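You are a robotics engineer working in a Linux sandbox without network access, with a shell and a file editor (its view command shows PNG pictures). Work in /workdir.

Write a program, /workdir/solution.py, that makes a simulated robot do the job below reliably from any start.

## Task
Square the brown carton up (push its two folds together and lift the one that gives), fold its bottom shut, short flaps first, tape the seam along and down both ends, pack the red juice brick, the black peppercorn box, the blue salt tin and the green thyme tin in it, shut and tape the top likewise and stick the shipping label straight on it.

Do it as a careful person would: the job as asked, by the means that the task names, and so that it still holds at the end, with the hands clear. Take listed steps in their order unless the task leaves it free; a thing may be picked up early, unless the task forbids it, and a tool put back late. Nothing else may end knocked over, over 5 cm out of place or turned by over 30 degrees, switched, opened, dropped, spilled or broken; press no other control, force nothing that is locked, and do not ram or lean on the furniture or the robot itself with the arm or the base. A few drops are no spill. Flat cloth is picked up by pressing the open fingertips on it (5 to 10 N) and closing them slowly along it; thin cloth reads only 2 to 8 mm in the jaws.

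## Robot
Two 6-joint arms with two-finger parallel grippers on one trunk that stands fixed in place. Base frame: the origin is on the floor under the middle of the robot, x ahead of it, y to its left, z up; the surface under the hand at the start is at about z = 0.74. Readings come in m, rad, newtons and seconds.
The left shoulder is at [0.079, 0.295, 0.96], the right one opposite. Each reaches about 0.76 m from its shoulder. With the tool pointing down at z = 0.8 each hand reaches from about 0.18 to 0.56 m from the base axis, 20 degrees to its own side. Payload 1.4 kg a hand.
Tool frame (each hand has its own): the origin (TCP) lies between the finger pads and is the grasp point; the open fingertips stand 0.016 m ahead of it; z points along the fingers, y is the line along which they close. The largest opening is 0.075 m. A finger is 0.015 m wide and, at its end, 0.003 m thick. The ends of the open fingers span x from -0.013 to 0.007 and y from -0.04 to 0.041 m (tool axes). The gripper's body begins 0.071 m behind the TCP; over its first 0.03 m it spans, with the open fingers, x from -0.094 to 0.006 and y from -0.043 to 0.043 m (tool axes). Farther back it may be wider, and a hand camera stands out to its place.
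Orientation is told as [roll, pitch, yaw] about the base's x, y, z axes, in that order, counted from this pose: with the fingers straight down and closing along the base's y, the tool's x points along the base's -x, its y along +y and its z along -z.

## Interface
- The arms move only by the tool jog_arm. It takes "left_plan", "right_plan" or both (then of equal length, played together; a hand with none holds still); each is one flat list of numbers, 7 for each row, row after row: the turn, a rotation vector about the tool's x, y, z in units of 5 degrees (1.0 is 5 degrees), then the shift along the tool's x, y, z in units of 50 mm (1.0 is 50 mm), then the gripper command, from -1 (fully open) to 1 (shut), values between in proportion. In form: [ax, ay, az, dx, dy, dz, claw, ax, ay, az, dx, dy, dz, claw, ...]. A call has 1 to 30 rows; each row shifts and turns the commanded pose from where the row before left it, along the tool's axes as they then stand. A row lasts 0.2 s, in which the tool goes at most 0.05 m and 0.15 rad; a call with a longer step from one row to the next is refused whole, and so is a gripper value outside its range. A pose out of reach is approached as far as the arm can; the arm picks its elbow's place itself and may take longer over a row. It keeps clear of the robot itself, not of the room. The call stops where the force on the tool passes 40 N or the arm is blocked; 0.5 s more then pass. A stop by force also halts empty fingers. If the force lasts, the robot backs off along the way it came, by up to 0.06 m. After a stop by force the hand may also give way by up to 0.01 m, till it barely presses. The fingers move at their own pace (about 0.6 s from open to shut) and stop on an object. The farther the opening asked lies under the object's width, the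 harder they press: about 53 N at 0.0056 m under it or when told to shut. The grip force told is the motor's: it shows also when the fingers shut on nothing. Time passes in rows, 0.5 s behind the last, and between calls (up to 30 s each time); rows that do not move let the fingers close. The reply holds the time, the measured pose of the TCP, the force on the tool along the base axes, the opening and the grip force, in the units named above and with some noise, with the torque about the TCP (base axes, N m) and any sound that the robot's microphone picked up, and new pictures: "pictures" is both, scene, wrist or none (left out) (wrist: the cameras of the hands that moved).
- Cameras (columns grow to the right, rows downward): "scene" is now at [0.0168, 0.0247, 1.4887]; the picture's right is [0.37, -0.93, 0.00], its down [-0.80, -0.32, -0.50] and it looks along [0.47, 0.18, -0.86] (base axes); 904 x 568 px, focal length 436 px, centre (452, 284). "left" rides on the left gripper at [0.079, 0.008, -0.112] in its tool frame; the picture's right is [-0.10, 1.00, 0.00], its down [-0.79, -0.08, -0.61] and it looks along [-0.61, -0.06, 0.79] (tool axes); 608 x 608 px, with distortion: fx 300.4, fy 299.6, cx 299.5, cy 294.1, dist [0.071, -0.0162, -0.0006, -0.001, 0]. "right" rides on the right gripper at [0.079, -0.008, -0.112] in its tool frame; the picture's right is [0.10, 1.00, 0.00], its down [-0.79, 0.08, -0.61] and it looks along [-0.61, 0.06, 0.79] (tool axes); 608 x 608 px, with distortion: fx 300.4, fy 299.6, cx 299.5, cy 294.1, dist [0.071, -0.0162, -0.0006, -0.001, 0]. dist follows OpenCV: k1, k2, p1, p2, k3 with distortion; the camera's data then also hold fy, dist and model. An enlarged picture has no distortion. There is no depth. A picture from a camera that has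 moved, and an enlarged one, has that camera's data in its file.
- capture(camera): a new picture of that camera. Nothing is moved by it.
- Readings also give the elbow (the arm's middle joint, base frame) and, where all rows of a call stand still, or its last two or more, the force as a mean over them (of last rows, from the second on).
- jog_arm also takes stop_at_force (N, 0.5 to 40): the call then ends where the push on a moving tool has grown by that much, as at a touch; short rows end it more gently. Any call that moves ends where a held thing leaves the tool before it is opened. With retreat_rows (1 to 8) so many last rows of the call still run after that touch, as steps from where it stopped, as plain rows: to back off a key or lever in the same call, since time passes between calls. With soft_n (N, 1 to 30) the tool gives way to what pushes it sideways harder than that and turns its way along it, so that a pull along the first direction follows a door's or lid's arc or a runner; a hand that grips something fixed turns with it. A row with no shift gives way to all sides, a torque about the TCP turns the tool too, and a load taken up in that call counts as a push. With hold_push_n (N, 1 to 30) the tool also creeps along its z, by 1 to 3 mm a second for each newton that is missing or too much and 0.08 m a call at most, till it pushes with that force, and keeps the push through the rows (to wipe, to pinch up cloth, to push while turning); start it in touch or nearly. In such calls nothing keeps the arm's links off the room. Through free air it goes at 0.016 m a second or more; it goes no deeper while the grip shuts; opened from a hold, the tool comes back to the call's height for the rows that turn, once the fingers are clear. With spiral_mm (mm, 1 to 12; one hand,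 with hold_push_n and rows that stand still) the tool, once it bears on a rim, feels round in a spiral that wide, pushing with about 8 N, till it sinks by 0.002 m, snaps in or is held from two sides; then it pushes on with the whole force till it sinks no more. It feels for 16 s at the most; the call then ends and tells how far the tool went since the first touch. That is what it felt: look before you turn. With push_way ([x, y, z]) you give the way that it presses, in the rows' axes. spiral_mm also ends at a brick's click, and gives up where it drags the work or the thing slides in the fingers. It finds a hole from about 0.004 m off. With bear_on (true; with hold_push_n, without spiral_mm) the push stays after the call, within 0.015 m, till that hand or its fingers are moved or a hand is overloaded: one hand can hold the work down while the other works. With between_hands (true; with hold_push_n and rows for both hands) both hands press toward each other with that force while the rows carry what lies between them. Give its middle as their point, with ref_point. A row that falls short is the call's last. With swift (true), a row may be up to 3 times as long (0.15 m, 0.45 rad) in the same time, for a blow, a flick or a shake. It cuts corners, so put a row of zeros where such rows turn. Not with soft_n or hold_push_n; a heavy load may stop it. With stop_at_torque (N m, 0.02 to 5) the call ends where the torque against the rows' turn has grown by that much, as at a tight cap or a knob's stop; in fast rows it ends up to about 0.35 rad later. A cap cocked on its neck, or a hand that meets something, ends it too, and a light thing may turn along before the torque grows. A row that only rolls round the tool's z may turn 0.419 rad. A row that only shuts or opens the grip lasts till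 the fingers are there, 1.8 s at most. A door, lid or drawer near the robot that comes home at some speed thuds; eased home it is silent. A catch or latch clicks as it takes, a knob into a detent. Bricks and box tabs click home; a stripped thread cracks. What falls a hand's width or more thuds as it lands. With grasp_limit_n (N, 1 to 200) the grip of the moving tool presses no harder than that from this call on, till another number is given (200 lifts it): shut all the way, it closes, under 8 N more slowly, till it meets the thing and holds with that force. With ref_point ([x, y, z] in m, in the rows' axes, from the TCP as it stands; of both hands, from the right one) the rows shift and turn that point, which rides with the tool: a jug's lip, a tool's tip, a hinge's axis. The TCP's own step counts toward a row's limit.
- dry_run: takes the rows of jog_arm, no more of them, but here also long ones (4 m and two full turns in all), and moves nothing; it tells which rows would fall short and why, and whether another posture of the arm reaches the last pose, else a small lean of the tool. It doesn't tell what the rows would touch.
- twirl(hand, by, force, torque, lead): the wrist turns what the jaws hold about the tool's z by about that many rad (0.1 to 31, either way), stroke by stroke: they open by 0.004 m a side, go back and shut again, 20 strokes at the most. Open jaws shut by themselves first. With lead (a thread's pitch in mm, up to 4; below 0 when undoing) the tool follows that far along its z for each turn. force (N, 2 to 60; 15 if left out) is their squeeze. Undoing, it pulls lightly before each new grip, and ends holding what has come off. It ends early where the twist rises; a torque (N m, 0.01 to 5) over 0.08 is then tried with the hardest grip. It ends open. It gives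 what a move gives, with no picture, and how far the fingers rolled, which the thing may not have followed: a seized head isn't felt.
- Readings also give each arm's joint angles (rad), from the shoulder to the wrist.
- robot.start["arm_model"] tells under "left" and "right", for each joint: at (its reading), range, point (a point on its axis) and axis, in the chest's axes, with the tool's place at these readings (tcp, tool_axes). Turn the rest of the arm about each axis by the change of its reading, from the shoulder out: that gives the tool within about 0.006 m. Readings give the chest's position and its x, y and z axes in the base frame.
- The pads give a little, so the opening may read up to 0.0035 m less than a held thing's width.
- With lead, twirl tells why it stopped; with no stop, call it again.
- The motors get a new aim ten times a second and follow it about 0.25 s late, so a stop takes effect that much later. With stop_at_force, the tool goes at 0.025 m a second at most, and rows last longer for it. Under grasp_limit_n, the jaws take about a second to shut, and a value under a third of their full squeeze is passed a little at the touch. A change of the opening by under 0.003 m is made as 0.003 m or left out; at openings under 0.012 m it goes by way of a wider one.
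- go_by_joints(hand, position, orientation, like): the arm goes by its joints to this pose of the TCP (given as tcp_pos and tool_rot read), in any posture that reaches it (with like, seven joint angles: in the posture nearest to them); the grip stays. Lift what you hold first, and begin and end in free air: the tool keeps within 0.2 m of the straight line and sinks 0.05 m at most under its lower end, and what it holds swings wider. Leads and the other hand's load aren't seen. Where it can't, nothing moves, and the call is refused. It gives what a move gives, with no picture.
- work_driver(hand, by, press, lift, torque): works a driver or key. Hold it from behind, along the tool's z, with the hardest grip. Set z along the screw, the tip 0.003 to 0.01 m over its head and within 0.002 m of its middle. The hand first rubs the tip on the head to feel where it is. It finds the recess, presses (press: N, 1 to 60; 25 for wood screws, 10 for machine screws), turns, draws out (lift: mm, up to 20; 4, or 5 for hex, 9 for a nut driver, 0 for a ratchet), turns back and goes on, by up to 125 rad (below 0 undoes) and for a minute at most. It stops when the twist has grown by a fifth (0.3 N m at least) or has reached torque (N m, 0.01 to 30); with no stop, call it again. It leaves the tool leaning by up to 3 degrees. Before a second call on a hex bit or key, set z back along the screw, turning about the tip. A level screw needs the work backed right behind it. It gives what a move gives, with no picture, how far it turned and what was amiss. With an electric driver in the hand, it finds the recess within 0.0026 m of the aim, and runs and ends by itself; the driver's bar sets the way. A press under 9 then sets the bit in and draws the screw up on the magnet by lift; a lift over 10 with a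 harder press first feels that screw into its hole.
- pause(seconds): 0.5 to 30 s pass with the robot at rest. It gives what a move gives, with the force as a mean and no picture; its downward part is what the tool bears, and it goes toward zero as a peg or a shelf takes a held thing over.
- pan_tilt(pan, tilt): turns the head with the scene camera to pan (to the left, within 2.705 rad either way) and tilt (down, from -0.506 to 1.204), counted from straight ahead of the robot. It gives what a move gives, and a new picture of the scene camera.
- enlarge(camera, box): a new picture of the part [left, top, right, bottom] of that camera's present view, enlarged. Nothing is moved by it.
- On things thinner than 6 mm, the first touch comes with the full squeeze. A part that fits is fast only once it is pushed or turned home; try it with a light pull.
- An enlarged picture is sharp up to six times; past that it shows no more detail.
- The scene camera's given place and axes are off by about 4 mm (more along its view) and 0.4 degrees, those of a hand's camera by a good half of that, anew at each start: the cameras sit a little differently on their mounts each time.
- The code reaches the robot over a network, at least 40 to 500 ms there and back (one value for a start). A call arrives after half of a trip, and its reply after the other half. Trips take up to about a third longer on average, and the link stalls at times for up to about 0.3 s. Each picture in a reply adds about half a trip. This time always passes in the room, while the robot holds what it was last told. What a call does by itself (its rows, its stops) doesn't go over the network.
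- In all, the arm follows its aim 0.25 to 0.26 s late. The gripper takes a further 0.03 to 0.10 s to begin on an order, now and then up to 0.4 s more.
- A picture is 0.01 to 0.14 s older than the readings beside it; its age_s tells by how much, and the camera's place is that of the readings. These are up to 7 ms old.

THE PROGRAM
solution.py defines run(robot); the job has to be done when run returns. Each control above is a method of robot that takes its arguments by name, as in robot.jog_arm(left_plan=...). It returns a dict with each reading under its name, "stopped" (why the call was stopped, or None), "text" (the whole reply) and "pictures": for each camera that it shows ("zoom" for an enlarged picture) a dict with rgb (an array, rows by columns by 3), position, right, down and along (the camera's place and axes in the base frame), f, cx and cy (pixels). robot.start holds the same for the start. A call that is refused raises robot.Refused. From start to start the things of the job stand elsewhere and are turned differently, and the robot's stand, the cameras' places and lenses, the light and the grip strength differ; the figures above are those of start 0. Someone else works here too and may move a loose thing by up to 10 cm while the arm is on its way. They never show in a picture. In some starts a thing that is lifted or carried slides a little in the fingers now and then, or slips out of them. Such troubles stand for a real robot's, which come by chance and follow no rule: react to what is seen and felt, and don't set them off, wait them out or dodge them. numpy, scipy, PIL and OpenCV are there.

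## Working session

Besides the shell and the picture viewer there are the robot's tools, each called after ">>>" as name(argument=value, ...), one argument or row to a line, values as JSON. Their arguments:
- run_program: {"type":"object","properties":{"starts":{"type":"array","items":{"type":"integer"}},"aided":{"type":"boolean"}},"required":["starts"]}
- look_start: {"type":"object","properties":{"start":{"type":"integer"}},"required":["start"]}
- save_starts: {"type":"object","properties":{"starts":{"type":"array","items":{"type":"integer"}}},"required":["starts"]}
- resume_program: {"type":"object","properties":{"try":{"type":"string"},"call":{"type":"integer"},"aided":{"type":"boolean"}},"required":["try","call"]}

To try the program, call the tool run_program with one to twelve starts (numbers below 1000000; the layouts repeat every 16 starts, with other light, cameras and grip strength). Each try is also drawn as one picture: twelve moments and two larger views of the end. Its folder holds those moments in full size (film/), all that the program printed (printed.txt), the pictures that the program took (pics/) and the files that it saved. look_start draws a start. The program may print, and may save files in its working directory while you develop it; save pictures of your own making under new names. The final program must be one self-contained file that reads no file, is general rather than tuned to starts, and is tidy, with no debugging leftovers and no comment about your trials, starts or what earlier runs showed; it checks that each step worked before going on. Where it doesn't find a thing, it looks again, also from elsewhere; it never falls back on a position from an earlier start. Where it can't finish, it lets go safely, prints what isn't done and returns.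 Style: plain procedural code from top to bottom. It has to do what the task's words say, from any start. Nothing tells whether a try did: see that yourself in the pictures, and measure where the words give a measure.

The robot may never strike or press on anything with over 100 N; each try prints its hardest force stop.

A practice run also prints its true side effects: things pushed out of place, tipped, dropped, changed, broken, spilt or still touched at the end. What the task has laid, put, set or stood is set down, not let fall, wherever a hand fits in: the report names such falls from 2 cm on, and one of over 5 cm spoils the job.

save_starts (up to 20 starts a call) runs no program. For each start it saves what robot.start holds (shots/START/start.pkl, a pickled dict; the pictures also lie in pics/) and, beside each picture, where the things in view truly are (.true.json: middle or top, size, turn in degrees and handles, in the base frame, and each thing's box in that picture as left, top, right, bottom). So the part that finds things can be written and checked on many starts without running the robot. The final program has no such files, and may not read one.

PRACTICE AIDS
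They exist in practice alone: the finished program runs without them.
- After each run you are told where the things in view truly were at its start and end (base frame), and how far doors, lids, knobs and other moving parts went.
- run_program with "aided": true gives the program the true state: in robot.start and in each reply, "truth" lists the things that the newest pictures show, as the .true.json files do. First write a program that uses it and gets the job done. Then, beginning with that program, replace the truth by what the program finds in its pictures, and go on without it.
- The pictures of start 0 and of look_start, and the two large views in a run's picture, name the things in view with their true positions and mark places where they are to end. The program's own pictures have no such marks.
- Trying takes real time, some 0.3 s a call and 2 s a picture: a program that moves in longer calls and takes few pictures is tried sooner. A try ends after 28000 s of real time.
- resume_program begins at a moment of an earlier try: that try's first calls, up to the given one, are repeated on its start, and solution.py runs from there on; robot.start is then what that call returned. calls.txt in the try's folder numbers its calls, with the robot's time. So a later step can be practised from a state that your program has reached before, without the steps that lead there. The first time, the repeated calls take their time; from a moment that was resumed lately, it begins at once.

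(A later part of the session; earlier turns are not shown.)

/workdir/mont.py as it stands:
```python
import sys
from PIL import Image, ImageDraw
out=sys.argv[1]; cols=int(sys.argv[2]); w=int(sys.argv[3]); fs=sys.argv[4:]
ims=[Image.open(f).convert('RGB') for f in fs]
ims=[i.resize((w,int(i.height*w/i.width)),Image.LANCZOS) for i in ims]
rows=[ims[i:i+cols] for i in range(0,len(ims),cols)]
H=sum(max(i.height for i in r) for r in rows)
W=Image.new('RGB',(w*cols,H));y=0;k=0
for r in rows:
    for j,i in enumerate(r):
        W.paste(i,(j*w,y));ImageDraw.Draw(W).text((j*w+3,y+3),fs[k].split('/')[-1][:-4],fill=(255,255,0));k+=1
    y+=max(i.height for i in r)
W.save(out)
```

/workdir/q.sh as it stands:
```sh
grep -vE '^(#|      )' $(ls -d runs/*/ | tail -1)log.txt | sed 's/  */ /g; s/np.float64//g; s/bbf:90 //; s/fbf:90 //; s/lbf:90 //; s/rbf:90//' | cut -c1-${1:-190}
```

```bash
cd /workdir; cat tr.sh; for s in 82 88 89; do echo == $s; grep -E "^(BEGIN|STEP|TROUBLE|FAILED|!!|UNREACH|  (item|shove|feeder|opening|gun spot|move))|shoved|drawn" runs/114_start$s/log.txt | sed 's/np.float64//g; s/  */ /g' | cut -c1-190 | tail -42; done
```

```text
# tr.sh run : troubles of each start, with the step they came in
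for d in runs/$1_start*; do echo "${d##*start}: $(awk '/^BEGIN/{s=$2" "$3" "$4; sub(/ [0-9]+.*/,"",s)} /^STEP/{n[s]++} /^TROUBLE|^UNREACH/{t=$0; sub(/TROUBLE /,"",t); sub(/; the commanded.*/,"",t); sub(/stopped in row [0-9]* /,"",t); if(s!=p){printf "[%s] ",s;p=s}; printf "%d:%s| ", NR, substr(t,1,52)}' $d/log.txt | cut -c1-${2:-600})"; done
== 82
BEGIN finding the things 0 0
BEGIN making room 95 158
 feeder [ 0. -0. 0.] opening [ 0.48 -0.08] -8
STEP carry_item 95 158
 item red juice brick right [ 0.42 -0.03] [ 0.313 -0.516] (0, 0.5, 0) 1
STEP carry_item 114 202
 item blue salt tin right [ 0.503 -0.12 ] [ 0.279 -0.763] (0, 0.5, 0) 1
STEP carry_item 137 249
 item green thyme tin right [ 0.652 -0.038] [ 0.419 -0.48 ] (40, 0.5, 0) 0.63
STEP carry_item 156 280
 item black peppercorn box right [ 0.574 -0.087] [ 0.012 -0.535] (-24, 0.5, 14) 0.5
 opening [ 0.48 -0.08] -8 0.0 []
 gun spot [ 0.195 -0.553] -116 1.0 ready 1.0
STEP carry_gun 179 327
BEGIN squaring the carton up 197 369
STEP open_carton 199 369
 opening spot [ 0.48 -0.08] -8 0.0
TROUBLE the hands cannot reach that
STEP open_carton 242 468
 opening spot [ 0.48 -0.08] -8 0.0
 move left [ 0.47 -0.154 0.747] 82 -0.58
TROUBLE the flap is not in the hand
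STEP open_carton 253 494
 opening spot [ 0.48 -0.08] -8 0.0
TROUBLE the hands cannot reach that
STEP open_carton 257 505
 opening spot [ 0.48 -0.08] -8 0.0
TROUBLE the hands cannot reach that
TROUBLE the hands cannot reach that
FAILED squaring the carton up the hands cannot reach that
== 88
BEGIN finding the things 0 0
BEGIN making room 103 170
STEP draw_gun 103 170
 T drawn ([0.251, -0.18, 0.742], -135.0, 0) 
 T drawn ([0.251, -0.18, 0.742], -135.0, 0) 
 T drawn ([0.251, -0.18, 0.742], -135.0, 0) 
 T drawn ([0.251, -0.18, 0.742], -135.0, 0) 
 feeder [ 0.028 -0.35 0. ] opening [ 0.42 -0.005] 32
STEP carry_item 117 199
 item red juice brick right [ 0.416 -0.087] [ 0.186 -0.532] (-8, 0.5, 0) 0.97
STEP carry_item 139 267
 item blue salt tin right [ 0.529 -0.019] [ 0.257 -0.815] (22, 0.5, 0) 1
STEP carry_item 159 307
 item green thyme tin right [ 0.366 -0.005] [ 0.186 -0.674] (0, 0.5, 0) 1
STEP carry_item 178 339
 item black peppercorn box left [0.42 0.149] [0.274 0.016] (0, 0.5, 0) 0.3
STEP carry_item 197 371
 item black peppercorn box right [0.278 0.013] [ 0.257 -0.709] (0, 0.5, 0) 0.52
 shove label right [ 0.02 -0.02 0. ] 10.5
 T shoved ([0.251, -0.18, 0.742], -135.0, 0) 
 shove label right [ 0.016 -0.013 0. ] 12.0
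 T shoved ([0.251, -0.18, 0.742], -135.0, 0) 
 shove label right [ 0.013 -0.009 0. ] 13.5
 T shoved ([0.251, -0.18, 0.742], -135.0, 0) 
 shove label right [ 0.008 -0.007 0. ] 13.5
 T shoved ([0.251, -0.18, 0.742], -135.0, 0) 
 shove label right [ 0.008 -0.007 0. ] 13.5
 T shoved ([0.251, -0.18, 0.742], -135.0, 0) 
 shove label right [ 0.007 -0.006 0. ] 13.5
 T shoved ([0.251, -0.18, 0.742], -135.0, 0) 
 shove label right [ 0.007 -0.006 0. ] 13.5
 T shoved ([0.251, -0.18, 0.742], -135.0, 0) 
 shove label right [ 0.007 -0.006 0. ] 13.5
 T shoved ([0.251, -0.18, 0.742], -135.0, 0) 
 shove label right [ 0.007 -0.006 0. ] 13.5
 T shoved ([0.251, -0.18, 0.742], -135.0, 0) 
 shove label right [ 0.007 -0.006 0. ] 13.5
 T shoved ([0.251, -0.18, 0.742], -135.0, 0) 
TROUBLE the label's feeder does not slide
FAILED making room the label's feeder does not slide
== 89
BEGIN finding the things 0 0
BEGIN making room 104 159
STEP draw_gun 104 159
 T drawn ([0.251, -0.18, 0.742], -135.0, 0) 
 T drawn ([0.251, -0.18, 0.742], -135.0, 0) 
 T drawn ([0.251, -0.18, 0.742], -135.0, 0) 
 T drawn ([0.251, -0.18, 0.742], -135.0, 0) 
STEP draw_gun 117 185
 T drawn ([0.251, -0.18, 0.742], -135.0, 0) 
 T drawn ([0.251, -0.18, 0.742], -135.0, 0) 
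 T drawn ([0.251, -0.18, 0.742], -135.0, 0) 
 T drawn ([0.251, -0.18, 0.742], -135.0, 0) 
 feeder [ 0.028 -0.35 0. ] opening [ 0.42 -0.005] 32
STEP carry_item 131 206
 item blue salt tin right [0.407 0.167] [ 0.203 -0.549] (32, 0.5, 0) 1
!! stopped in row 5 (right hand): the held thing left the tool; the commanded pose is now the measured one (array([ 0.98, 1.11, 0.97, 0.6 , -0.29, 0.61]), array([ 0.98, 1.03, 0.78, 0.84, -0.
TROUBLE stopped in row 5 (right hand): the held thing left the tool; the commanded pose is now the measured one
STEP carry_item 148 258
 item blue salt tin right [0.4 0.157] [ 0.203 -0.549] (32, 0.5, 0) 1
STEP carry_item 168 292
 item green thyme tin right [ 0.43 -0.235] [ 0.185 -0.672] (0, 0.5, 0) 1
!! stopped in row 5 (right hand): the held thing left the tool; the commanded pose is now the measured one (array([0.06, 0.63, 1.88, 0.67, 0.02, 1.84]), array([0.05, 0.46, 1.76, 0.93, 0.02, 
TROUBLE stopped in row 5 (right hand): the held thing left the tool; the commanded pose is now the measured one
STEP carry_item 185 316
 item green thyme tin right [ 0.432 -0.24 ] [ 0.185 -0.672] (0, 0.5, 0) 1
TROUBLE the green thyme tin is not where it was
STEP carry_item 193 326
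 item green thyme tin right [ 0.432 -0.24 ] [ 0.185 -0.672] (0, 0.5, 0) 1
TROUBLE the green thyme tin is not where it was
STEP carry_item 201 337
 item green thyme tin right [ 0.432 -0.24 ] [ 0.185 -0.672] (0, 0.5, 0) 1
TROUBLE the green thyme tin is not where it was
TROUBLE the green thyme tin is not where it was
FAILED making room the green thyme tin is not where it was
```

```bash
cd /workdir && awk '/shove label/{n++} n>=1&&n<=4' runs/114_start88/log.txt | sed 's/np.float64//g; s/  */ /g' | grep -v "^#.*sync\| T " | cut -c1-200 | head -50; grep -c "left the tool" runs/107_start*/log.txt
```

```text
 shove label right [ 0.02 -0.02 0. ] 10.5
#218 t=418.4 r p=[ 0.4294 -0.0754 0.8526] F=[1. 0.1 0.3] o=0.0704
#219 t=419.9 r p=[ 0.4577 -0.0942 0.7944] F=[ 2.1 -1.2 -0.8] o=0.0704
#220 t=421.3 r p=[ 0.4609 -0.1068 0.7744] F=[ 2.3 -1.2 -0.9] o=0.0704
#221 t=422.2 r p=[ 0.4604 -0.1071 0.7741] F=[ 2.5 -1.2 -1.1] o=0.0704
#222 t=425.0 r p=[ 0.4873 -0.1282 0.7734] F=[10.2 -8.4 -1.6] o=0.0704
 l [-0.068 -0.163 -0.689] [-0.4 -0.4 -0.1] r [-0.005 -0.003 -0.004] [ 8.2 -1.3 10.4]
#223 t=426.7 r p=[ 0.4817 -0.1269 0.7706] F=[-1. 0.4 0.9] o=0.0704
#224 t=428.5 r p=[ 0.4488 -0.0979 0.8464] F=[-1. 1.2 1.2] o=0.0704
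#225 t=433.4 r p=[ 0.3145 -0.3782 1.1411] F=[-1.2 0.8 1.2] o=0.0704
 at label 0.51 [ 0.513 -0.16 0.815] -45 err [ 12 -13 0] 0.4
#227 t=438.1 r p=[ 0.438 -0.1928 0.9671] F=[ 0.8 -0.6 -1.8] o=0.0750
#229 t=442.4 r p=[ 0.3136 -0.3792 1.1407] F=[-1.1 0.6 1.3] o=0.0750
 at label 0.99 [ 0.501 -0.148 0.815] -44 err [ 0 -1 0] 0.8
 search 1 price 0.39
 chose right [45, 0, 0, 0.9] 0.004 {}
 shove label right [ 0.016 -0.013 0. ] 12.0
#230 t=447.9 r p=[ 0.434 -0.0793 0.8572] F=[ 1.3 -0.6 -0.6] o=0.0700
#231 t=449.4 r p=[ 0.4602 -0.1005 0.794 ] F=[ 2.1 -1.2 -0.9] o=0.0700
#232 t=451.0 r p=[ 0.4643 -0.1137 0.774 ] F=[ 1.7 -1.3 -0.7] o=0.0700
#233 t=451.9 r p=[ 0.4631 -0.1149 0.7712] F=[ 0.7 -1. -0. ] o=0.0700
#234 t=454.7 r p=[ 0.4821 -0.1351 0.7799] F=[14.3 -8.8 -4.5] o=0.0701
 l [-0.067 -0.162 -0.688] [-0.5 -0.4 -0.1] r [ 0.001 0.005 -0.008] [ 8.4 -3.9 14.7]
#235 t=456.4 r p=[ 0.4825 -0.1297 0.7741] F=[-0.9 1.1 0.3] o=0.0700
#236 t=458.1 r p=[ 0.4482 -0.0973 0.8447] F=[-1.9 1.4 1.3] o=0.0700
#237 t=463.1 r p=[ 0.3146 -0.3789 1.1421] F=[-1. 0.6 1. ] o=0.0700
 at label 0.54 [ 0.516 -0.163 0.815] -45 err [ 12 -12 0] 0.2
#239 t=466.3 r p=[ 0.4814 -0.2093 0.9417] F=[ 0.5 -0.5 -0.3] o=0.0750
#241 t=469.1 r p=[ 0.3143 -0.381 1.1457] F=[-0.5 0.5 -0.3] o=0.0750
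 at label 1.00 [ 0.504 -0.153 0.815] -44 err [ 0 -2 0] 0.7
 search 1 price 0.40
 chose right [45, 0, 0, 0.9] 0.004 {}
 shove label right [ 0.013 -0.009 0. ] 13.5
#242 t=474.5 r p=[ 0.4364 -0.0848 0.8555] F=[ 1.3 -0.4 -0.3] o=0.0700
#243 t=476.1 r p=[ 0.4626 -0.1053 0.7942] F=[ 3. -1.2 -1.2] o=0.0700
#244 t=477.4 r p=[ 0.4675 -0.1177 0.7741] F=[ 2.1 -1.4 -0.9] o=0.0700
#245 t=478.4 r p=[ 0.4667 -0.1182 0.7718] F=[ 1. -1.4 -0.4] o=0.0700
#246 t=481.1 r p=[ 0.4885 -0.1395 0.7813] F=[11.1 -8.7 -2.5] o=0.0700
 l [-0.068 -0.162 -0.689] [-0.5 -0.5 -0.2] r [ 0.007 0.004 -0.003] [ 8.2 -1.6 11.7]
#247 t=482.9 r p=[ 0.4835 -0.1286 0.7762] F=[-1.2 0.7 0.2] o=0.0700
#248 t=484.6 r p=[ 0.449 -0.0983 0.8453] F=[-2. 1.6 1.3] o=0.0700
#249 t=489.6 r p=[ 0.3138 -0.3801 1.1404] F=[-1.3 0.7 1.5] o=0.0700
 at label 1.00 [ 0.508 -0.155 0.815] -45 err [ 0 -1 0] 0.3
 search 1 price 0.42
 chose right [45, 0, 0, 0.9] 0.004 {}
 shove label right [ 0.008 -0.007 0. ] 13.5
#251 t=495.4 r p=[ 0.4422 -0.0875 0.8558] F=[ 1.2 -0.2 -0.1] o=0.0700
#252 t=496.9 r p=[ 0.468 -0.1081 0.793 ] F=[ 1.9 -1.1 -0.5] o=0.0700
#253 t=498.1 r p=[ 0.4721 -0.1201 0.7751] F=[ 1.8 -1.3 -0.5] o=0.0700
#254 t=499.1 r p=[ 0.4719 -0.1214 0.7729] F=[ 1.1 -1. -0.3] o=0.0700
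runs/107_start80/log.txt:2
runs/107_start81/log.txt:0
runs/107_start83/log.txt:3
runs/107_start84/log.txt:0
runs/107_start85/log.txt:3
runs/107_start86/log.txt:0
runs/107_start87/log.txt:0
runs/107_start91/log.txt:0
runs/107_start92/log.txt:0
runs/107_start93/log.txt:0
runs/107_start94/log.txt:0
runs/107_start95/log.txt:0
```

```bash
cd /workdir && cat src/c_find.py
```

```text
# ---- the things, and where they are
LENGTH, WIDTH, HEIGHT, FLAP, BOARD = 0.21, 0.15, 0.106, 0.0755, 0.0035
LABEL = V(0.114, 0.076)
ITEMS = {'red juice brick': V(0.085, 0.048, 0.036), 'blue salt tin': V(0.052, 0.052, 0.04), 'green thyme tin': V(0.046, 0.046, 0.038), 'black peppercorn box': V(0.068, 0.044, 0.03)}
def offset(*p): return frame(np.eye(3), p)
def panels(K, skew=np.pi / 2, flaps=np.zeros((2, 4))):
    """The carton's boards as boxes: 4 walls (front, left, back, right), their bottom flaps, their top flaps."""
    d = V(-np.cos(skew), np.sin(skew), 0) * WIDTH / 2
    ring = [-X * LENGTH / 2 - d, X * LENGTH / 2 - d, X * LENGTH / 2 + d, -X * LENGTH / 2 + d]
    walls, lids = [], [[], []]
    for i in range(4):
        p, q = ring[i], ring[(i + 1) % 4]; u = unit(q - p); out = V(u[1], -u[0], 0); mid = (p + q + out * BOARD) / 2; h = HEIGHT / 2 - 0.004 * (i % 2)
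        walls.append(box(K @ frame(np.transpose([u, Z, out]), mid), norm(q - p), 2 * h, BOARD))
        for end, up in enumerate((-1, 1)):
            c, s = np.cos(flaps[end][i]), np.sin(flaps[end][i]); v = c * up * Z - s * out
            lids[end].append(box(K @ frame(np.transpose([u, v, c * up * out + s * Z]), mid + up * h * Z + v * FLAP / 2), norm(q - p) - 0.006, FLAP, BOARD))
    return walls + lids[0] + lids[1]
def lying(C, skew):
    """The frame of the carton lying on its front wall. C is that wall's frame: x toward the top flaps, y toward the left fold."""
    R = C[:3, [1, 2, 0]]
    return frame(R, C[:3, 3] + BOARD * Z + R @ V(-np.cos(skew), np.sin(skew), 0) * WIDTH / 2)
TOP = box(offset(0, 0, -0.012), 0.7, 0.95, 0.024)
LEAFLET = box(frame(ry(-60 * D), (0.076, 0, 0.132)), 0.305, 0.42, 0.003)
ROLL, HANDLE = box(offset(0.0345, 0.0075, 0), 0.108, 0.108, 0.048), box(offset(-0.089, -0.017, 0), 0.125, 0.019, 0.028)
SHEET = box(offset(0, -WIDTH / 2, 0.005), HEIGHT + 2 * FLAP, LENGTH + WIDTH, 0.01)
# For each kind: its colour, its height, its plates to scan for, its bodies, the turns to try, its obstacles.
KINDS = {'table': ('grey', 0, [TOP], solids([TOP]), np.arange(-60, 61, 2.5), [box(offset(0, 0, -0.1), 4, 4, 0.2), box(offset(0, 0.625, 0), 4, 0.3, 4), box(offset(0.5, 0, 0), 0.3, 4, 4), box(offset(0, -1.005, 0), 0.7, 1, 0.085)]),
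         'leaflet': ('white', 0, [LEAFLET], solids([LEAFLET]), np.arange(-30, 31, 5), [LEAFLET, box(offset(0.14, 0, 0.08), 0.1, 0.42, 0.16)]),
         'label': ('white', 0.075, [box(np.eye(4), *LABEL, 0)], solids([box(np.eye(4), *LABEL, 0.0005)]), np.arange(-60, 61, 8), [box(offset(0.026, 0, -0.0375), 0.118, 0.12, 0.075), box(offset(-0.045, 0, 0), 0.024, 0.1, 0.004)]),
         'gun': ('brown', 0.029, [ROLL, HANDLE], solids([ROLL], CYLINDER) + solids([HANDLE]), np.arange(0, 360, 6),
                 [box(offset(0.0345, 0.0075, 0), 0.11, 0.11, 0.058), box(offset(0.12, -0.03, 0), 0.07, 0.065, 0.058), box(offset(-0.09, -0.017, 0), 0.13, 0.024, 0.034)]),
         'carton': ('brown', 0, [SHEET], solids(panels(lying(np.eye(4), 2 * D), 2 * D)), np.arange(-90, 90, 4), [SHEET])}
def item_kinds(name):
    """The ways in which an item can rest on the table, the upright one first."""
    colour, size = name.split()[0], ITEMS[name]; round_ = name.endswith('tin')
    for R in (np.eye(3), rx(90 * D), ry(90 * D))[:3 - round_]:
        whole = box(np.eye(4), *np.abs(R @ size)); turns = [0] if round_ and R[2, 2] > 0.5 else np.arange(0, 180, 15)
        yield colour, whole[1][2], [whole], solids([box(frame(R, 0 * Z), *size)], CYLINDER if round_ else CORNERS), np.array(turns), [whole]
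def set_thing(name, T, kind=None):
    S['kind'][name] = kind = kind or S['kind'][name]; S['at'][name] = T = T if len(kind[4]) > 1 else offset(*T[:3, 3]); S['things'][name] = [(T @ B, half) for B, half in kind[5]]
def slots_show(pics, C):
    """How dark the slots between the flat carton's flaps are, if it lies in this frame."""
    lines = at(C, np.array([[(x * side, LENGTH / 2 - WIDTH + y, 0.012) for y in np.arange(-0.012, 0.0121, 0.001)] for x in np.arange(0.065, 0.12, 0.005) for side in (1, -1)]))
    light = np.vstack([sample(np.where(pic['hidden'], np.nan, tone(pic, 'white')), pixel(pic, lines), np.nan) for pic in pics])
    return np.nansum(np.median(light, 1) - light.min(1)) / max(np.isfinite(light).all(1).sum(), 1)
def without_others(name, pics):
    """These pictures with the other things hidden that stand up from the table."""
    others = [b for n in S['at'] if n not in (name, 'table') for b in solids(S['things'][n])]
    return [dict(pic, hidden=pic['hidden'] | paint(pic, others)) for pic in pics]
def kinds(name): return list(item_kinds(name)) if name in ITEMS else [KINDS[name]]
def likely(kind, pics, T, half):
    """The few frames in this rectangle where a thing of this kind is most likely to be, and how far off they may be."""
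    colour, height, plates, _, turns, _ = kind; margin = np.clip(max(half[1] for _, half in plates) / 8, 0.009, 0.02)
    return scan(pics, colour, plates, spread_over(frame(T[:3, :3], V(*T[:2, 3], TABLE + height)), half, margin), turns * D + heading(T[:3, 0]), margin), margin
def find(name, pics, T, half):
    """Search this rectangle for a thing: its frame, the share of its outline that is seen to fit, and its kind."""
    best = None, 0, None; pics = without_others(name, pics); half_turn = frame(rz(np.pi), -WIDTH * Y)
    doubts = {'carton': [half_turn], 'table': [offset(-0.05, 0, 0), offset(0.05, 0, 0)], 'leaflet': [offset(-0.09, 0, 0)]}.get(name, [])
    for kind in kinds(name):
        frames, margin = likely(kind, pics, T, half)
        for G, slack in itertools.product(frames + [G @ T for G in frames for T in doubts], (1.3 * margin, 2.2 * margin)):
            G, share = refine(pics, kind[0], kind[3], G, slack)
            if share > best[1] + 0.2 * (kind is not best[2]) and (name != 'carton' or slots_show(pics, G) > slots_show(pics, G @ half_turn)): best = G, share, kind
    return best
def views(hand, point, near, far, count=100000):
    """Free postures in which the hand's camera sees this point from between these distances."""
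    Q = S['rng'].uniform(LOW + V(0.5, 0.7, 0.6, 0.1, 0.15, 0.1), HIGH - V(0.9, 0.6, 0.3, 0.1, 0.15, 0.1), (count, 6))
    T = fk(hand, Q) @ S['mount'][hand]; v = point - T[:, :3, 3]; d = norm(v); v = unit(v)
    ok = (d > near) & (d < far) & (dot(v, T[:, :3, 2]) > np.cos(26 * D)) & (v[:, 2] < -0.55) & (dot(v, T[:, :3, 1]) < 0.1)
    ok &= np.min([box_gap(S['things']['plate'][0], point - v * d[:, None] * t) for t in np.linspace(0.2, 1, 9)], 0) > 0.03; Q = Q[ok]
    return Q[gap(hand, Q) > 0.05]
def look_at(point):
    """A picture of this point from the nearer hand's camera, clear of the fingers, or none."""
    hand = min(HANDS, key=lambda hand: norm(point - BASE[hand])); Q = views(hand, point, 0.25, 0.45)
    if not len(Q): return []
    T = fk(hand, Q) @ S['mount'][hand]; v = unit(point - T[:, :3, 3])
    travel(hand, Q[(norm(Q - S['aim'][hand]) * 0.1 + v[:, 2] + 1.5 * dot(v, T[:, :3, 1])).argmin()], 0.075, room=0.04)
    pic = look(hand); park(hand)
    return [pic]
def park(*hands):
    """Bring these hands, or both, out of the head's view of the table."""
    def park_one(hand):
        Q = np.array([(turn if hand == 'left' else -turn, back, 1.5, 1.25, 0, 0) for turn in (0.3, 0.15, 0, -0.15) for back in (-0.35, -0.55, -0.75)])
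        q = Q[np.minimum(gap(hand, Q, skip=['arm']), 0.045).argmax() if 'table' in S['at'] else 7]
        if norm(q - S['aim'][hand]) > 0.05: travel(hand, q)
    for hand in [hand for hand in hands or HANDS if attempt(park_one, hand)]: park_one(hand)
def looks(pics):
    """These pictures, then pictures with the head turned, then pictures of the table from the hands."""
    yield list(pics) or [look('scene')]
    park(); yield [turn_head(S['pan'] + turn, 1.1) for turn in (0.6, -0.6)] + [turn_head(S['pan'])]
    for x, y in ((-0.15, -0.3), (-0.2, 0.3), (0.1, -0.1), (-0.2, 0), (0.1, 0.3)) * ('table' in S['at']):
        pics = look_at(at(S['at']['table'], x, y, 0))
        if pics: yield pics
def middle_of(name):
    """The middle of a thing, and how far it reaches from there."""
    P = np.vstack([at(T, points) for T, points in solids(S['things'][name])]); middle = (P.min(0) + P.max(0)) / 2
    return middle, norm(P - middle).max()
SEEN = {'table': 0.45, 'leaflet': 0.5, 'carton': 0.4, 'label': 0.7, 'gun': 0.75}
def hunt(name, pics=()):
    """Search for a thing all over the table; a small one is made sure of in a close-up."""
    T, half = (S['at']['table'], TOP[1] - 0.03) if name != 'table' and 'table' in S['at'] else (place(0.45, -0.15, 0), V(0.35, 0.4))
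    for pics in looks(pics):
        for G in likely(kinds(name)[0], without_others(name, pics), T, half)[0] if name in (*ITEMS, 'gun') and 'q' not in pics[0] else [None]:
            G, share, kind = find(name, pics, T, half) if G is None else find(name, [close_up(G[:3, 3], 0.1 if name in ITEMS else 0.18)], G, V(0.036, 0.036))
            if share > 0.3 and ('q' in pics[0] or name in (*ITEMS, 'gun') and share < SEEN.get(name, 0.6)): G, share, kind = max(find(name, look_at(G[:3, 3]) or pics, G, V(0.08, 0.08)), (G, share, kind), key=lambda found: found[1])
            P('  hunt', name, round(share, 2))  # dev
            if share > SEEN.get(name, 0.6):
                versus(name, G)  # dev
                return set_thing(name, G, kind)
    raise Failed('the %s is not to be seen' % name)
def check(name, pics, slack=0.012, part=0.85):
    """Fit a thing near its last place; gives whether it is still there."""
    colour, _, _, bodies, _, _ = S['kind'][name]; T, share = refine(without_others(name, pics), colour, bodies, S['at'][name], slack, part)
    there = share > min(SEEN.get(name, 1), 0.6, part + 0.08)
    if there: set_thing(name, T)
    versus(name, T, '%.2f' % share)  # dev
    draw(pics[0], [[(T @ B, p) for B, p in bodies]], 'fit_%03d_%s.jpg' % (S['n'], name.split()[0]))  # dev
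    return there
def in_view(name, pic):
    """Whether little hides a thing's last place in this picture."""
    return sample(without_others(name, [pic])[0]['hidden'], pixel(pic, np.vstack([at(S['at'][name] @ B, points) for B, points in S['kind'][name][3]])), 1).mean() <= 0.25
def watch():
    """Look whether the loose things in view are still in their places, and find those that are not."""
    pic = look('scene'); pic['hidden'] |= paint(pic, solids(S['things']['carton']))
    for name in [name for name in S['at'] if name in (*ITEMS, 'gun') and in_view(name, pic)]:
        colour, _, _, bodies, _, _ = S['kind'][name]; T = S['at'][name]; G, share = refine(without_others(name, [pic]), colour, bodies, T, 0.01, 0.5)
        if share < 0.5 or norm((G - T)[:3, 3]) > 0.008:
            P('  watch', name, round(share, 2), np.round((G - T)[:3, 3], 3))  # dev
            locate(name)
def locate(name):
    """Measure closely where a thing is, and search for it if it is not at its last place."""
    for _ in range(3):
        middle, size = middle_of(name)
        if check(name, [close_up(middle, size + 0.03)]): return
        pics = look_at(middle)
        if pics and check(name, pics, 0.025): return
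        hunt(name)
    raise Failed('the %s cannot be made out' % name)
def calibrate_head():
    """Learn how the head's camera sits on its mount, from pictures of the flat carton with the head turned several ways."""
    C = S['at']['carton']; middle = at(C, SHEET[0][:3, 3]); bodies = KINDS['carton'][3]; pics = []
    for turn, tilt in ((0.6, 1.0), (0, 0.75), (-0.6, 1.0), (0, 1.2)):
        turn_head(heading(middle) + turn, tilt); pics.append(close_up(middle, 0.2))
    spread = np.r_[[0.35 * D] * 3, 0.003, 0.003, 0.005, 0.02, 0.02, 0.1]
    x, share = fit_outline(pics, 'brown', lambda x: [(slid(C, x[6:]) @ B, points) for B, points in bodies], np.zeros(9), spread, (24, 12, 6, 4, 4), lambda x, pic: pic['told'] @ nudge(x[:6]))
    if share > 0.5: S['head'] = x[:6]; set_thing('carton', slid(C, x[6:]))
    P('head', round(share, 2), np.round(x[:3] / D, 2), np.round(x[3:6] * 1e3, 1))  # dev
    turn_head(S['pan'])
    return share > 0.5
ARM_SPREAD = np.r_[V(1, 1, 1, 2.5, 2.5, 2.5) * D, [0.07] * 6, [0.6 * D] * 3, [0.006] * 3, [0.25 * D] * 3, [0.002] * 3]
def calibrate(hand, count=14):
    """Learn where the arm truly stands, from pictures of the flat carton that its camera takes in many postures."""
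    C = S['at']['carton']; bodies = [(C @ B, points) for B, points in KINDS['carton'][3]]; mount = S['mount'][hand]
    Q = views(hand, at(C, SHEET[0][:3, 3]), 0.27, 0.42, 300000); stops, pics = list(Q[:1]), []
    while len(stops) < min(count, len(Q)): stops.append(Q[np.min([norm((Q - q) * V(2, 2, 2, 1, 1, 0.7)) for q in stops], 0).argmax()])
    while stops:
        travel(hand, stops.pop(np.argmin([norm(q - S['aim'][hand]) for q in stops])), 0.075, room=0.04); pics.append(look(hand))
    park(hand)
    x, share = fit_outline(pics, 'brown', lambda x: bodies, np.zeros(24), ARM_SPREAD, (40, 40, 24, 12, 6, 4), lambda x, pic: links(hand, pic['q'], x)[0] @ mount @ nudge(x[18:]))
    P('calibrated', hand, len(Q), round(share, 2), np.round(x[:6] / D, 1), np.round(x[6:12], 2), np.round(x[12:15] / D, 1), np.round(x[15:18] * 1e3))  # dev
    if share > 0.5: S['fix'][hand] = x
    return share > 0.5
def survey():
    """Find the table and all that is on it, and learn the cameras' and the arms' errors."""
    S['pan'] = 0; S['things']['unseen'] = [box(offset(0, 0, TABLE), 3, 3, 0.08)]; park()
    hunt('carton', [turn_head(pan) for pan in (0.5, -0.6, 0)]); S['pan'] = heading(S['at']['carton'][:3, 3]) / 2
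    if not any(calibrate_head() or hunt('carton') for _ in range(3)): raise Failed('the head does not agree with its camera')
    pics = [turn_head(S['pan'] + turn) for turn in (0.5, -0.5, 0)]
    for name in ('table', 'leaflet', 'label'): hunt(name, pics)
    for hand in HANDS:
        for attempt in range(3):
            locate('carton'); before = S['at']['carton']; good = calibrate(hand); locate('carton')
            if good and norm((S['at']['carton'] - before)[:3, 3]) < 0.005: break
        else: raise Failed('the %s arm does not agree with its camera' % hand)
    for name in ('gun', *ITEMS): hunt(name)
    del S['things']['unseen']; S['home'] = dict(S['at']); set_carton(lying(S['at']['carton'], 2 * D), 2 * D, np.zeros((2, 4)))
```

```bash
cd /workdir && grep -n "at green\|hunt\|left the tool\|at gun" runs/114_start89/log.txt | cut -c1-150 | tail -22; ls runs/114_start89/fit_*green*; python mont.py m.png 4 300 $(ls runs/114_start89/fit_*green* | tail -8)
```

```text
156:  at gun 0.00 [ 0.018 -0.52   0.769] -34 err [ 0 -7  0] 6.3
159:  at gun 0.76 [ 0.02  -0.513  0.769] -39 err [2 0 0] 1.5
185:  at gun 0.00 [ 0.018 -0.52   0.769] -34 err [0 1 0] 6.3
188:  at gun 0.84 [ 0.02  -0.521  0.769] -40 err [2 0 0] 0.3
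223:#141 t=248.7 r p=[0.4073 0.1697 0.8371] F=[-1.1 -0.9  1.6] o=0.0318 stopped in row 5 (right hand): the held thing left the tool; the commanded pos
224:!! stopped in row 5 (right hand): the held thing left the tool; the commanded pose is now the measured one (array([ 0.98,  1.11,  0.97,  0.6 , -0.
226:TROUBLE stopped in row 5 (right hand): the held thing left the tool; the commanded pose is now the measured one
280:  at green 0.80 [ 0.43  -0.235  0.759] -4 err [-1 -1  0] 0
289:  at green 0.93 [ 0.431 -0.232  0.759] 11 err [0 2 0] 0
296:#178 t=307.1 r p=[ 0.4267 -0.2323  0.8361] F=[-0.1 -0.3  1.6] o=0.0287 stopped in row 5 (right hand): the held thing left the tool; the commanded 
297:!! stopped in row 5 (right hand): the held thing left the tool; the commanded pose is now the measured one (array([0.06, 0.63, 1.88, 0.67, 0.02, 1
299:TROUBLE stopped in row 5 (right hand): the held thing left the tool; the commanded pose is now the measured one
320:  at green 0.84 [ 0.432 -0.24   0.759] 0 err [ 0 -2 -4] 0
322:  at green 0.84 [ 0.432 -0.24   0.759] -5 err [ 0 -2 -4] 0
331:  at green 0.34 [ 0.433 -0.237  0.759] -37 err [ 1  1 -4] 0
342:  at green 0.85 [ 0.432 -0.24   0.759] -6 err [ 0 -2 -4] 0
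344:  at green 0.85 [ 0.432 -0.24   0.759] -7 err [ 0 -2 -4] 0
353:  at green 0.30 [ 0.433 -0.237  0.759] 0 err [ 1  1 -4] 0
364:  at green 0.85 [ 0.432 -0.24   0.759] -6 err [ 0 -2 -4] 0
366:  at green 0.85 [ 0.432 -0.24   0.759] -5 err [ 0 -2 -4] 0
375:  at green 0.24 [ 0.432 -0.238  0.759] 25 err [ 0  0 -4] 0
386:  at green 0.84 [ 0.432 -0.24   0.759] -5 err [ 0 -2 -4] 0
runs/114_start89/fit_169_green.jpg
runs/114_start89/fit_171_green.jpg
runs/114_start89/fit_185_green.jpg
runs/114_start89/fit_186_green.jpg
runs/114_start89/fit_188_green.jpg
runs/114_start89/fit_193_green.jpg
runs/114_start89/fit_194_green.jpg
runs/114_start89/fit_196_green.jpg
runs/114_start89/fit_201_green.jpg
runs/114_start89/fit_202_green.jpg
runs/114_start89/fit_204_green.jpg
runs/114_start89/fit_209_green.jpg
```

```bash
cd /workdir && cat src/b_see.py | sed -n 1,134p
```

```text
# ---- pictures
CYLINDER = np.array([level(a * D) + z * Z for a in range(0, 360, 20) for z in (-1, 1)])
HUES = {'white': V(0, 0, 0.2), 'bright': V(0.4, 0.4, 0.2), 'grey': V(-0.9, 0, 1.2), 'red': V(0.18, -0.24, 0), 'green': V(-0.16, 0.38, -0.32), 'blue': V(-0.36, 0, 0.28), 'tape': V(1.05, -0.95, 0)}
def solids(boxes, form=CORNERS): return [(T, form * half) for T, half in boxes]
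def camera_frame(p): return frame(Rotation.from_matrix(np.column_stack([p['right'], p['down'], p['along']])).as_matrix(), p['position'])
def picture(p):
    """A picture freed of distortion, with its camera's frame and matrix."""
    M = np.array([[p['f'], 0, p['cx']], [0, p.get('fy', p['f']), p['cy']], [0, 0, 1]]); rgb = np.asarray(p['rgb'], np.uint8)
    if 'dist' in p: rgb = cv2.undistort(rgb, M, np.array(p['dist'], float))
    return {'rgb': rgb.astype(np.float32), 'T': camera_frame(p), 'M': M, 'hidden': np.zeros(rgb.shape[:2], np.uint8)}
def pixel(pic, P, T=None):
    p = at(inv(pic['T'] if T is None else T), P) @ pic['M'].T
    return p[..., :2] / np.maximum(p[..., 2:], 1e-3)
def sample(image, uv, border=0):
    uv = np.asarray(np.clip(uv, -1e4, 1e4), np.float32); flat = uv.reshape(len(uv), -1, 2)
    return cv2.remap(image, flat[..., 0], flat[..., 1], cv2.INTER_LINEAR, borderValue=border).reshape(uv.shape[:-1] + image.shape[2:])
def paint(pic, bodies):
    """The mask of what these convex bodies cover."""
    mask = np.zeros(pic['hidden'].shape, np.uint8)
    for T, points in bodies:
        P = at(T, points); P = P[at(inv(pic['T']), P)[:, 2] > 0.01]
        if len(P): cv2.fillConvexPoly(mask, cv2.convexHull(np.clip(pixel(pic, P) * 8, -1e5, 1e5).astype(np.int32)), 1, shift=3)
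    return mask
def hide(pic, P, r):
    """Mark what these balls hide."""
    for c, radius in zip(at(inv(pic['T']), P), r):
        if c[2] < 0.3 * norm(c) or norm(c) < 1.05 * radius: continue
        rim = (c + CYLINDER[::2, :2] @ axes(c, Y)[:, :2].T * radius / np.sqrt(1 - radius ** 2 / dot(c, c))) @ pic['M'].T
        if rim[:, 2].min() > 0.002: cv2.fillConvexPoly(pic['hidden'], (rim[:, :2] / rim[:, 2:]).astype(np.int32), 1)
def view(camera, p):
    """A picture with its camera's corrected place, and what the robot itself hides in it."""
    pic = picture(p); pic['told'] = pic['T']
    if camera == 'scene': pic['T'] = pic['T'] @ nudge(S['head'])
    else:
        pic['q'] = joints(camera); pic['T'] = pose(camera) @ inv(reading(camera)) @ pic['T'] @ nudge(S['fix'][camera][18:])
        pic['hidden'][max(0, int(p['cy'] + 0.42 * p['f'])):] = 1
    for hand in HANDS:
        P, r = balls(hand, joints(hand), opening(hand)); n = 2 * len(FINGER) if hand == camera else None
        hide(pic, P[:n], r[:n] + (0.003 if hand == camera else 0.008))
        if hand != camera: hide(pic, BASE[hand] + np.outer((-0.04, 0.02, 0.08), Z), [0.055] * 3)
    for T, half in S['things']['plate']: pic['hidden'] |= paint(pic, [(T, GRID * (half + 0.004) + z * half * Z) for z in (-1, 1)])
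    pic['hidden'][:5] = pic['hidden'][-5:] = pic['hidden'][:, :5] = pic['hidden'][:, -5:] = 1
    return pic
def look(camera): return view(camera, call('capture', camera=camera)['pictures'][camera])
def turn_head(pan, tilt=1.0):
    pic = view('scene', call('pan_tilt', pan=pan, tilt=tilt)['pictures']['scene']); S['eye'] = {k: pic[k] for k in ('T', 'M')}
    return pic
def close_up(point, half):
    """A picture from the head, enlarged to this many metres round the point."""
    size = V(*S['size']); r = half * S['eye']['M'][0, 0] / norm(point - S['eye']['T'][:3, 3])
    if (np.abs(pixel(S['eye'], point) - size / 2) + r > size / 2).any(): turn_head(heading(point))
    r = size * min(r / size[1], 0.5)
    u = np.clip(pixel(S['eye'], point), r, size - r)
    return view('scene', call('enlarge', camera='scene', box=[int(a) for a in np.r_[u - r, u + r]])['pictures']['zoom'])
def tone(pic, name):
    """How strongly each pixel shows this colour; the print on the items is filled in."""
    if name not in pic:
        c = cv2.GaussianBlur(pic['rgb'], (0, 0), 0.8) + 10; size = int(0.006 * pic['M'][0, 0] / (pic['T'][2, 3] - TABLE)) * 2 + 1
        image = np.float32(-0.2 * np.log(c.max(-1)) if name == 'black' else c @ V(1, 0, -1) / c.sum(-1) if name == 'brown' else np.log(c) @ HUES[name])
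        pic[name] = image if name in ('brown', 'white', 'bright', 'grey', 'tape') else cv2.morphologyEx(image, cv2.MORPH_CLOSE, cv2.getStructuringElement(cv2.MORPH_ELLIPSE, (size, size)))
    return pic[name]
def outline(pic, bodies, step=4):
    """Points on the bodies' common outline: whose they are, where on it, the outward direction in the picture, and their pixels."""
    whose, local, normal, uv = [], [], [], []
    for k, (T, points) in enumerate(bodies):
        c = pixel(pic, at(T, points)); ring = cv2.convexHull(c.astype(np.float32), returnPoints=False)[:, 0]
        for i, j in zip(ring, np.roll(ring, -1)):
            n = min(int(norm(c[j] - c[i]) / step + 0.5), 150)
            if not n: continue
            p = points[i] + (points[j] - points[i]) * ((np.arange(n) + 0.5) / n)[:, None]
            whose += [k] * n; local.append(p); uv.append(pixel(pic, at(T, p))); normal += [unit((c[j] - c[i])[::-1] * (1, -1))] * n
    if not whose: return np.zeros(0, int), np.zeros((0, 3)), np.zeros((0, 2)), np.zeros((0, 2))
    whose, local, normal, uv = np.array(whose), np.vstack(local), np.array(normal), np.vstack(uv)
    mask = paint(pic, bodies); rim = cv2.findContours(cv2.morphologyEx(mask, cv2.MORPH_CLOSE, np.ones((7, 7))), cv2.RETR_EXTERNAL, cv2.CHAIN_APPROX_SIMPLE)[0]
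    mask = cv2.drawContours(mask, rim, -1, 1, cv2.FILLED).astype(np.float32)
    free = (sample(mask, uv + 2 * normal) + sample(mask, uv + 6 * normal) < 0.3) & (sample(mask, uv - 4 * normal) > 0.5)
    return whose[free], local[free], normal[free], uv[free]
def edges(pic, image, uv, normal, reach):
    """Where, along each normal, the image steps down; by how much; and whether that line is in plain view."""
    w = max(2, reach // 4); t = np.arange(-reach - w, reach + w + 1.0)
    lines = uv[:, None] + t[:, None] * normal[:, None]
    run = np.cumsum(sample(image, lines), 1)
    fall = (2 * run[:, w:-w] - run[:, :-2 * w] - run[:, 2 * w:]) / w
    i = (fall * np.exp(-0.3 * (t[w:-w] / reach) ** 2))[:, 1:-1].argmax(1) + 1; k = np.arange(len(uv))
    a, b, c = fall[k, i - 1], fall[k, i], fall[k, i + 1]
    off = t[w + i] + 0.5 + np.clip(0.5 * (a - c) / np.minimum(a - 2 * b + c, -1e-6), -1, 1)
    return off, b, sample(pic['hidden'].astype(np.float32), lines, 1).max(1) < 0.5
def solve(misfit, x, spread, scale, times=3):
    """Robust least squares with a pull toward zero; spread is each unknown's likely size."""
    for _ in range(times):
        r = misfit(x); J = np.column_stack([misfit(x + 1e-3 * s * e) - r for s, e in zip(spread, np.eye(len(x)))]) / 1e-3
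        w = 1 / (1 + (r / scale) ** 2) ** 2 / scale ** 2
        x = x - spread * np.linalg.solve(J.T @ (J * w[:, None]) + np.eye(len(x)), J.T @ (w * r) + x / spread)
    return x
def fit_outline(pics, colour, shape, x, spread, reaches, camera=lambda x, pic: pic['T'], part=0.85):
    """Fit the unknowns x so that the outline of the bodies shape(x) lies on the edges of this colour; gives the share of it that does."""
    for reach in reaches:
        seen, strength, bodies, count, whole = [], [], shape(x), 0, 0
        for pic in pics:
            moved = dict(pic, T=camera(x, pic)); whose, local, normal, uv = outline(moved, bodies)
            if not len(uv): continue
            off, fall, clear = edges(pic, tone(pic, colour), uv, normal, reach); ok = clear & (fall > 0.03); count += clear.sum(); whole = max(whole, len(uv))
            seen.append((pic, whose[ok], local[ok], normal[ok], dot(uv[ok], normal[ok]) + off[ok])); strength += list(np.minimum(fall[ok] / 0.07, 1))
        if count < 12: return x, 0
        def misfit(x):
            T = np.array([b[0] for b in shape(x)])
            return np.concatenate([dot(pixel(pic, (T[k, :3, :3] @ p[..., None])[..., 0] + T[k, :3, 3], camera(x, pic)), n) - goal for pic, k, p, n, goal in seen])
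        x = solve(misfit, x, spread, reach / 2.5)
    return x, dot(np.abs(misfit(x)) < reach / 2, strength) / max(count, part * whole)
def slid(T, x):
    """A frame turned about the upright through its origin by x[2], and shifted by x[0] and x[1]."""
    return frame(rz(x[2]) @ T[:3, :3], T[:3, 3] + V(x[0], x[1], 0))
def scan(pics, colour, plates, spots, turns, margin):
    """The few frames, at these spots and turns, in which this colour best steps down across the rims of these plates."""
    rim = GRID[np.abs(GRID).max(1) > 0.99]; rim = np.vstack([rim, rim * np.where(np.abs(rim) < 1, 0.6, 1)])
    inner, outer = [np.vstack([at(T, rim * np.maximum(half + m, half / 4)) for T, half in plates]) for m in (-margin, margin)]
    score, seen = np.zeros((2, len(turns), len(spots)))
    for pic in pics:
        image = np.where(pic['hidden'], np.nan, cv2.GaussianBlur(tone(pic, colour), (0, 0), 1.5)).astype(np.float32)
        for k, turn in enumerate(turns):
            a, b = [sample(image, pixel(pic, spots[:, None] + P @ rz(turn).T), np.nan) for P in (inner, outer)]
            score[k] += np.nan_to_num(np.clip(a - b, -0.05, 0.3)).sum(1); seen[k] += np.isfinite(a - b).sum(1)
    best = []; score /= np.sqrt(seen + 1)
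    for _ in range(3):
        k, i = np.unravel_index(score.argmax(), score.shape); best.append(frame(rz(turns[k]), spots[i])); score[:, norm(spots - spots[i]) < 5 * margin] = -1
    return best
def refine(pics, colour, bodies, T, slack, part=0.85):
    """The frame near T in which the outline of these bodies fits the pictures, and the share of it that does."""
    pixels = max(pic['M'][0, 0] / norm(pic['T'][:3, 3] - T[:3, 3]) for pic in pics); size = max(norm(at(B, points)).max() for B, points in bodies)
    x, share = fit_outline(pics, colour, lambda x: [(slid(T, x) @ B, points) for B, points in bodies], np.zeros(3), V(slack, slack, slack / size) * 2, np.geomspace(max(slack * pixels, 6), max(0.004 * pixels, 4), 4).astype(int), part=part)
    return slid(T, x), share
def spread_over(T, half, step):
    """Points that cover this level rectangle."""
    return at(T, np.array(list(itertools.product(np.arange(-half[0], half[0], step), np.arange(-half[1], half[1], step), [0]))))
```

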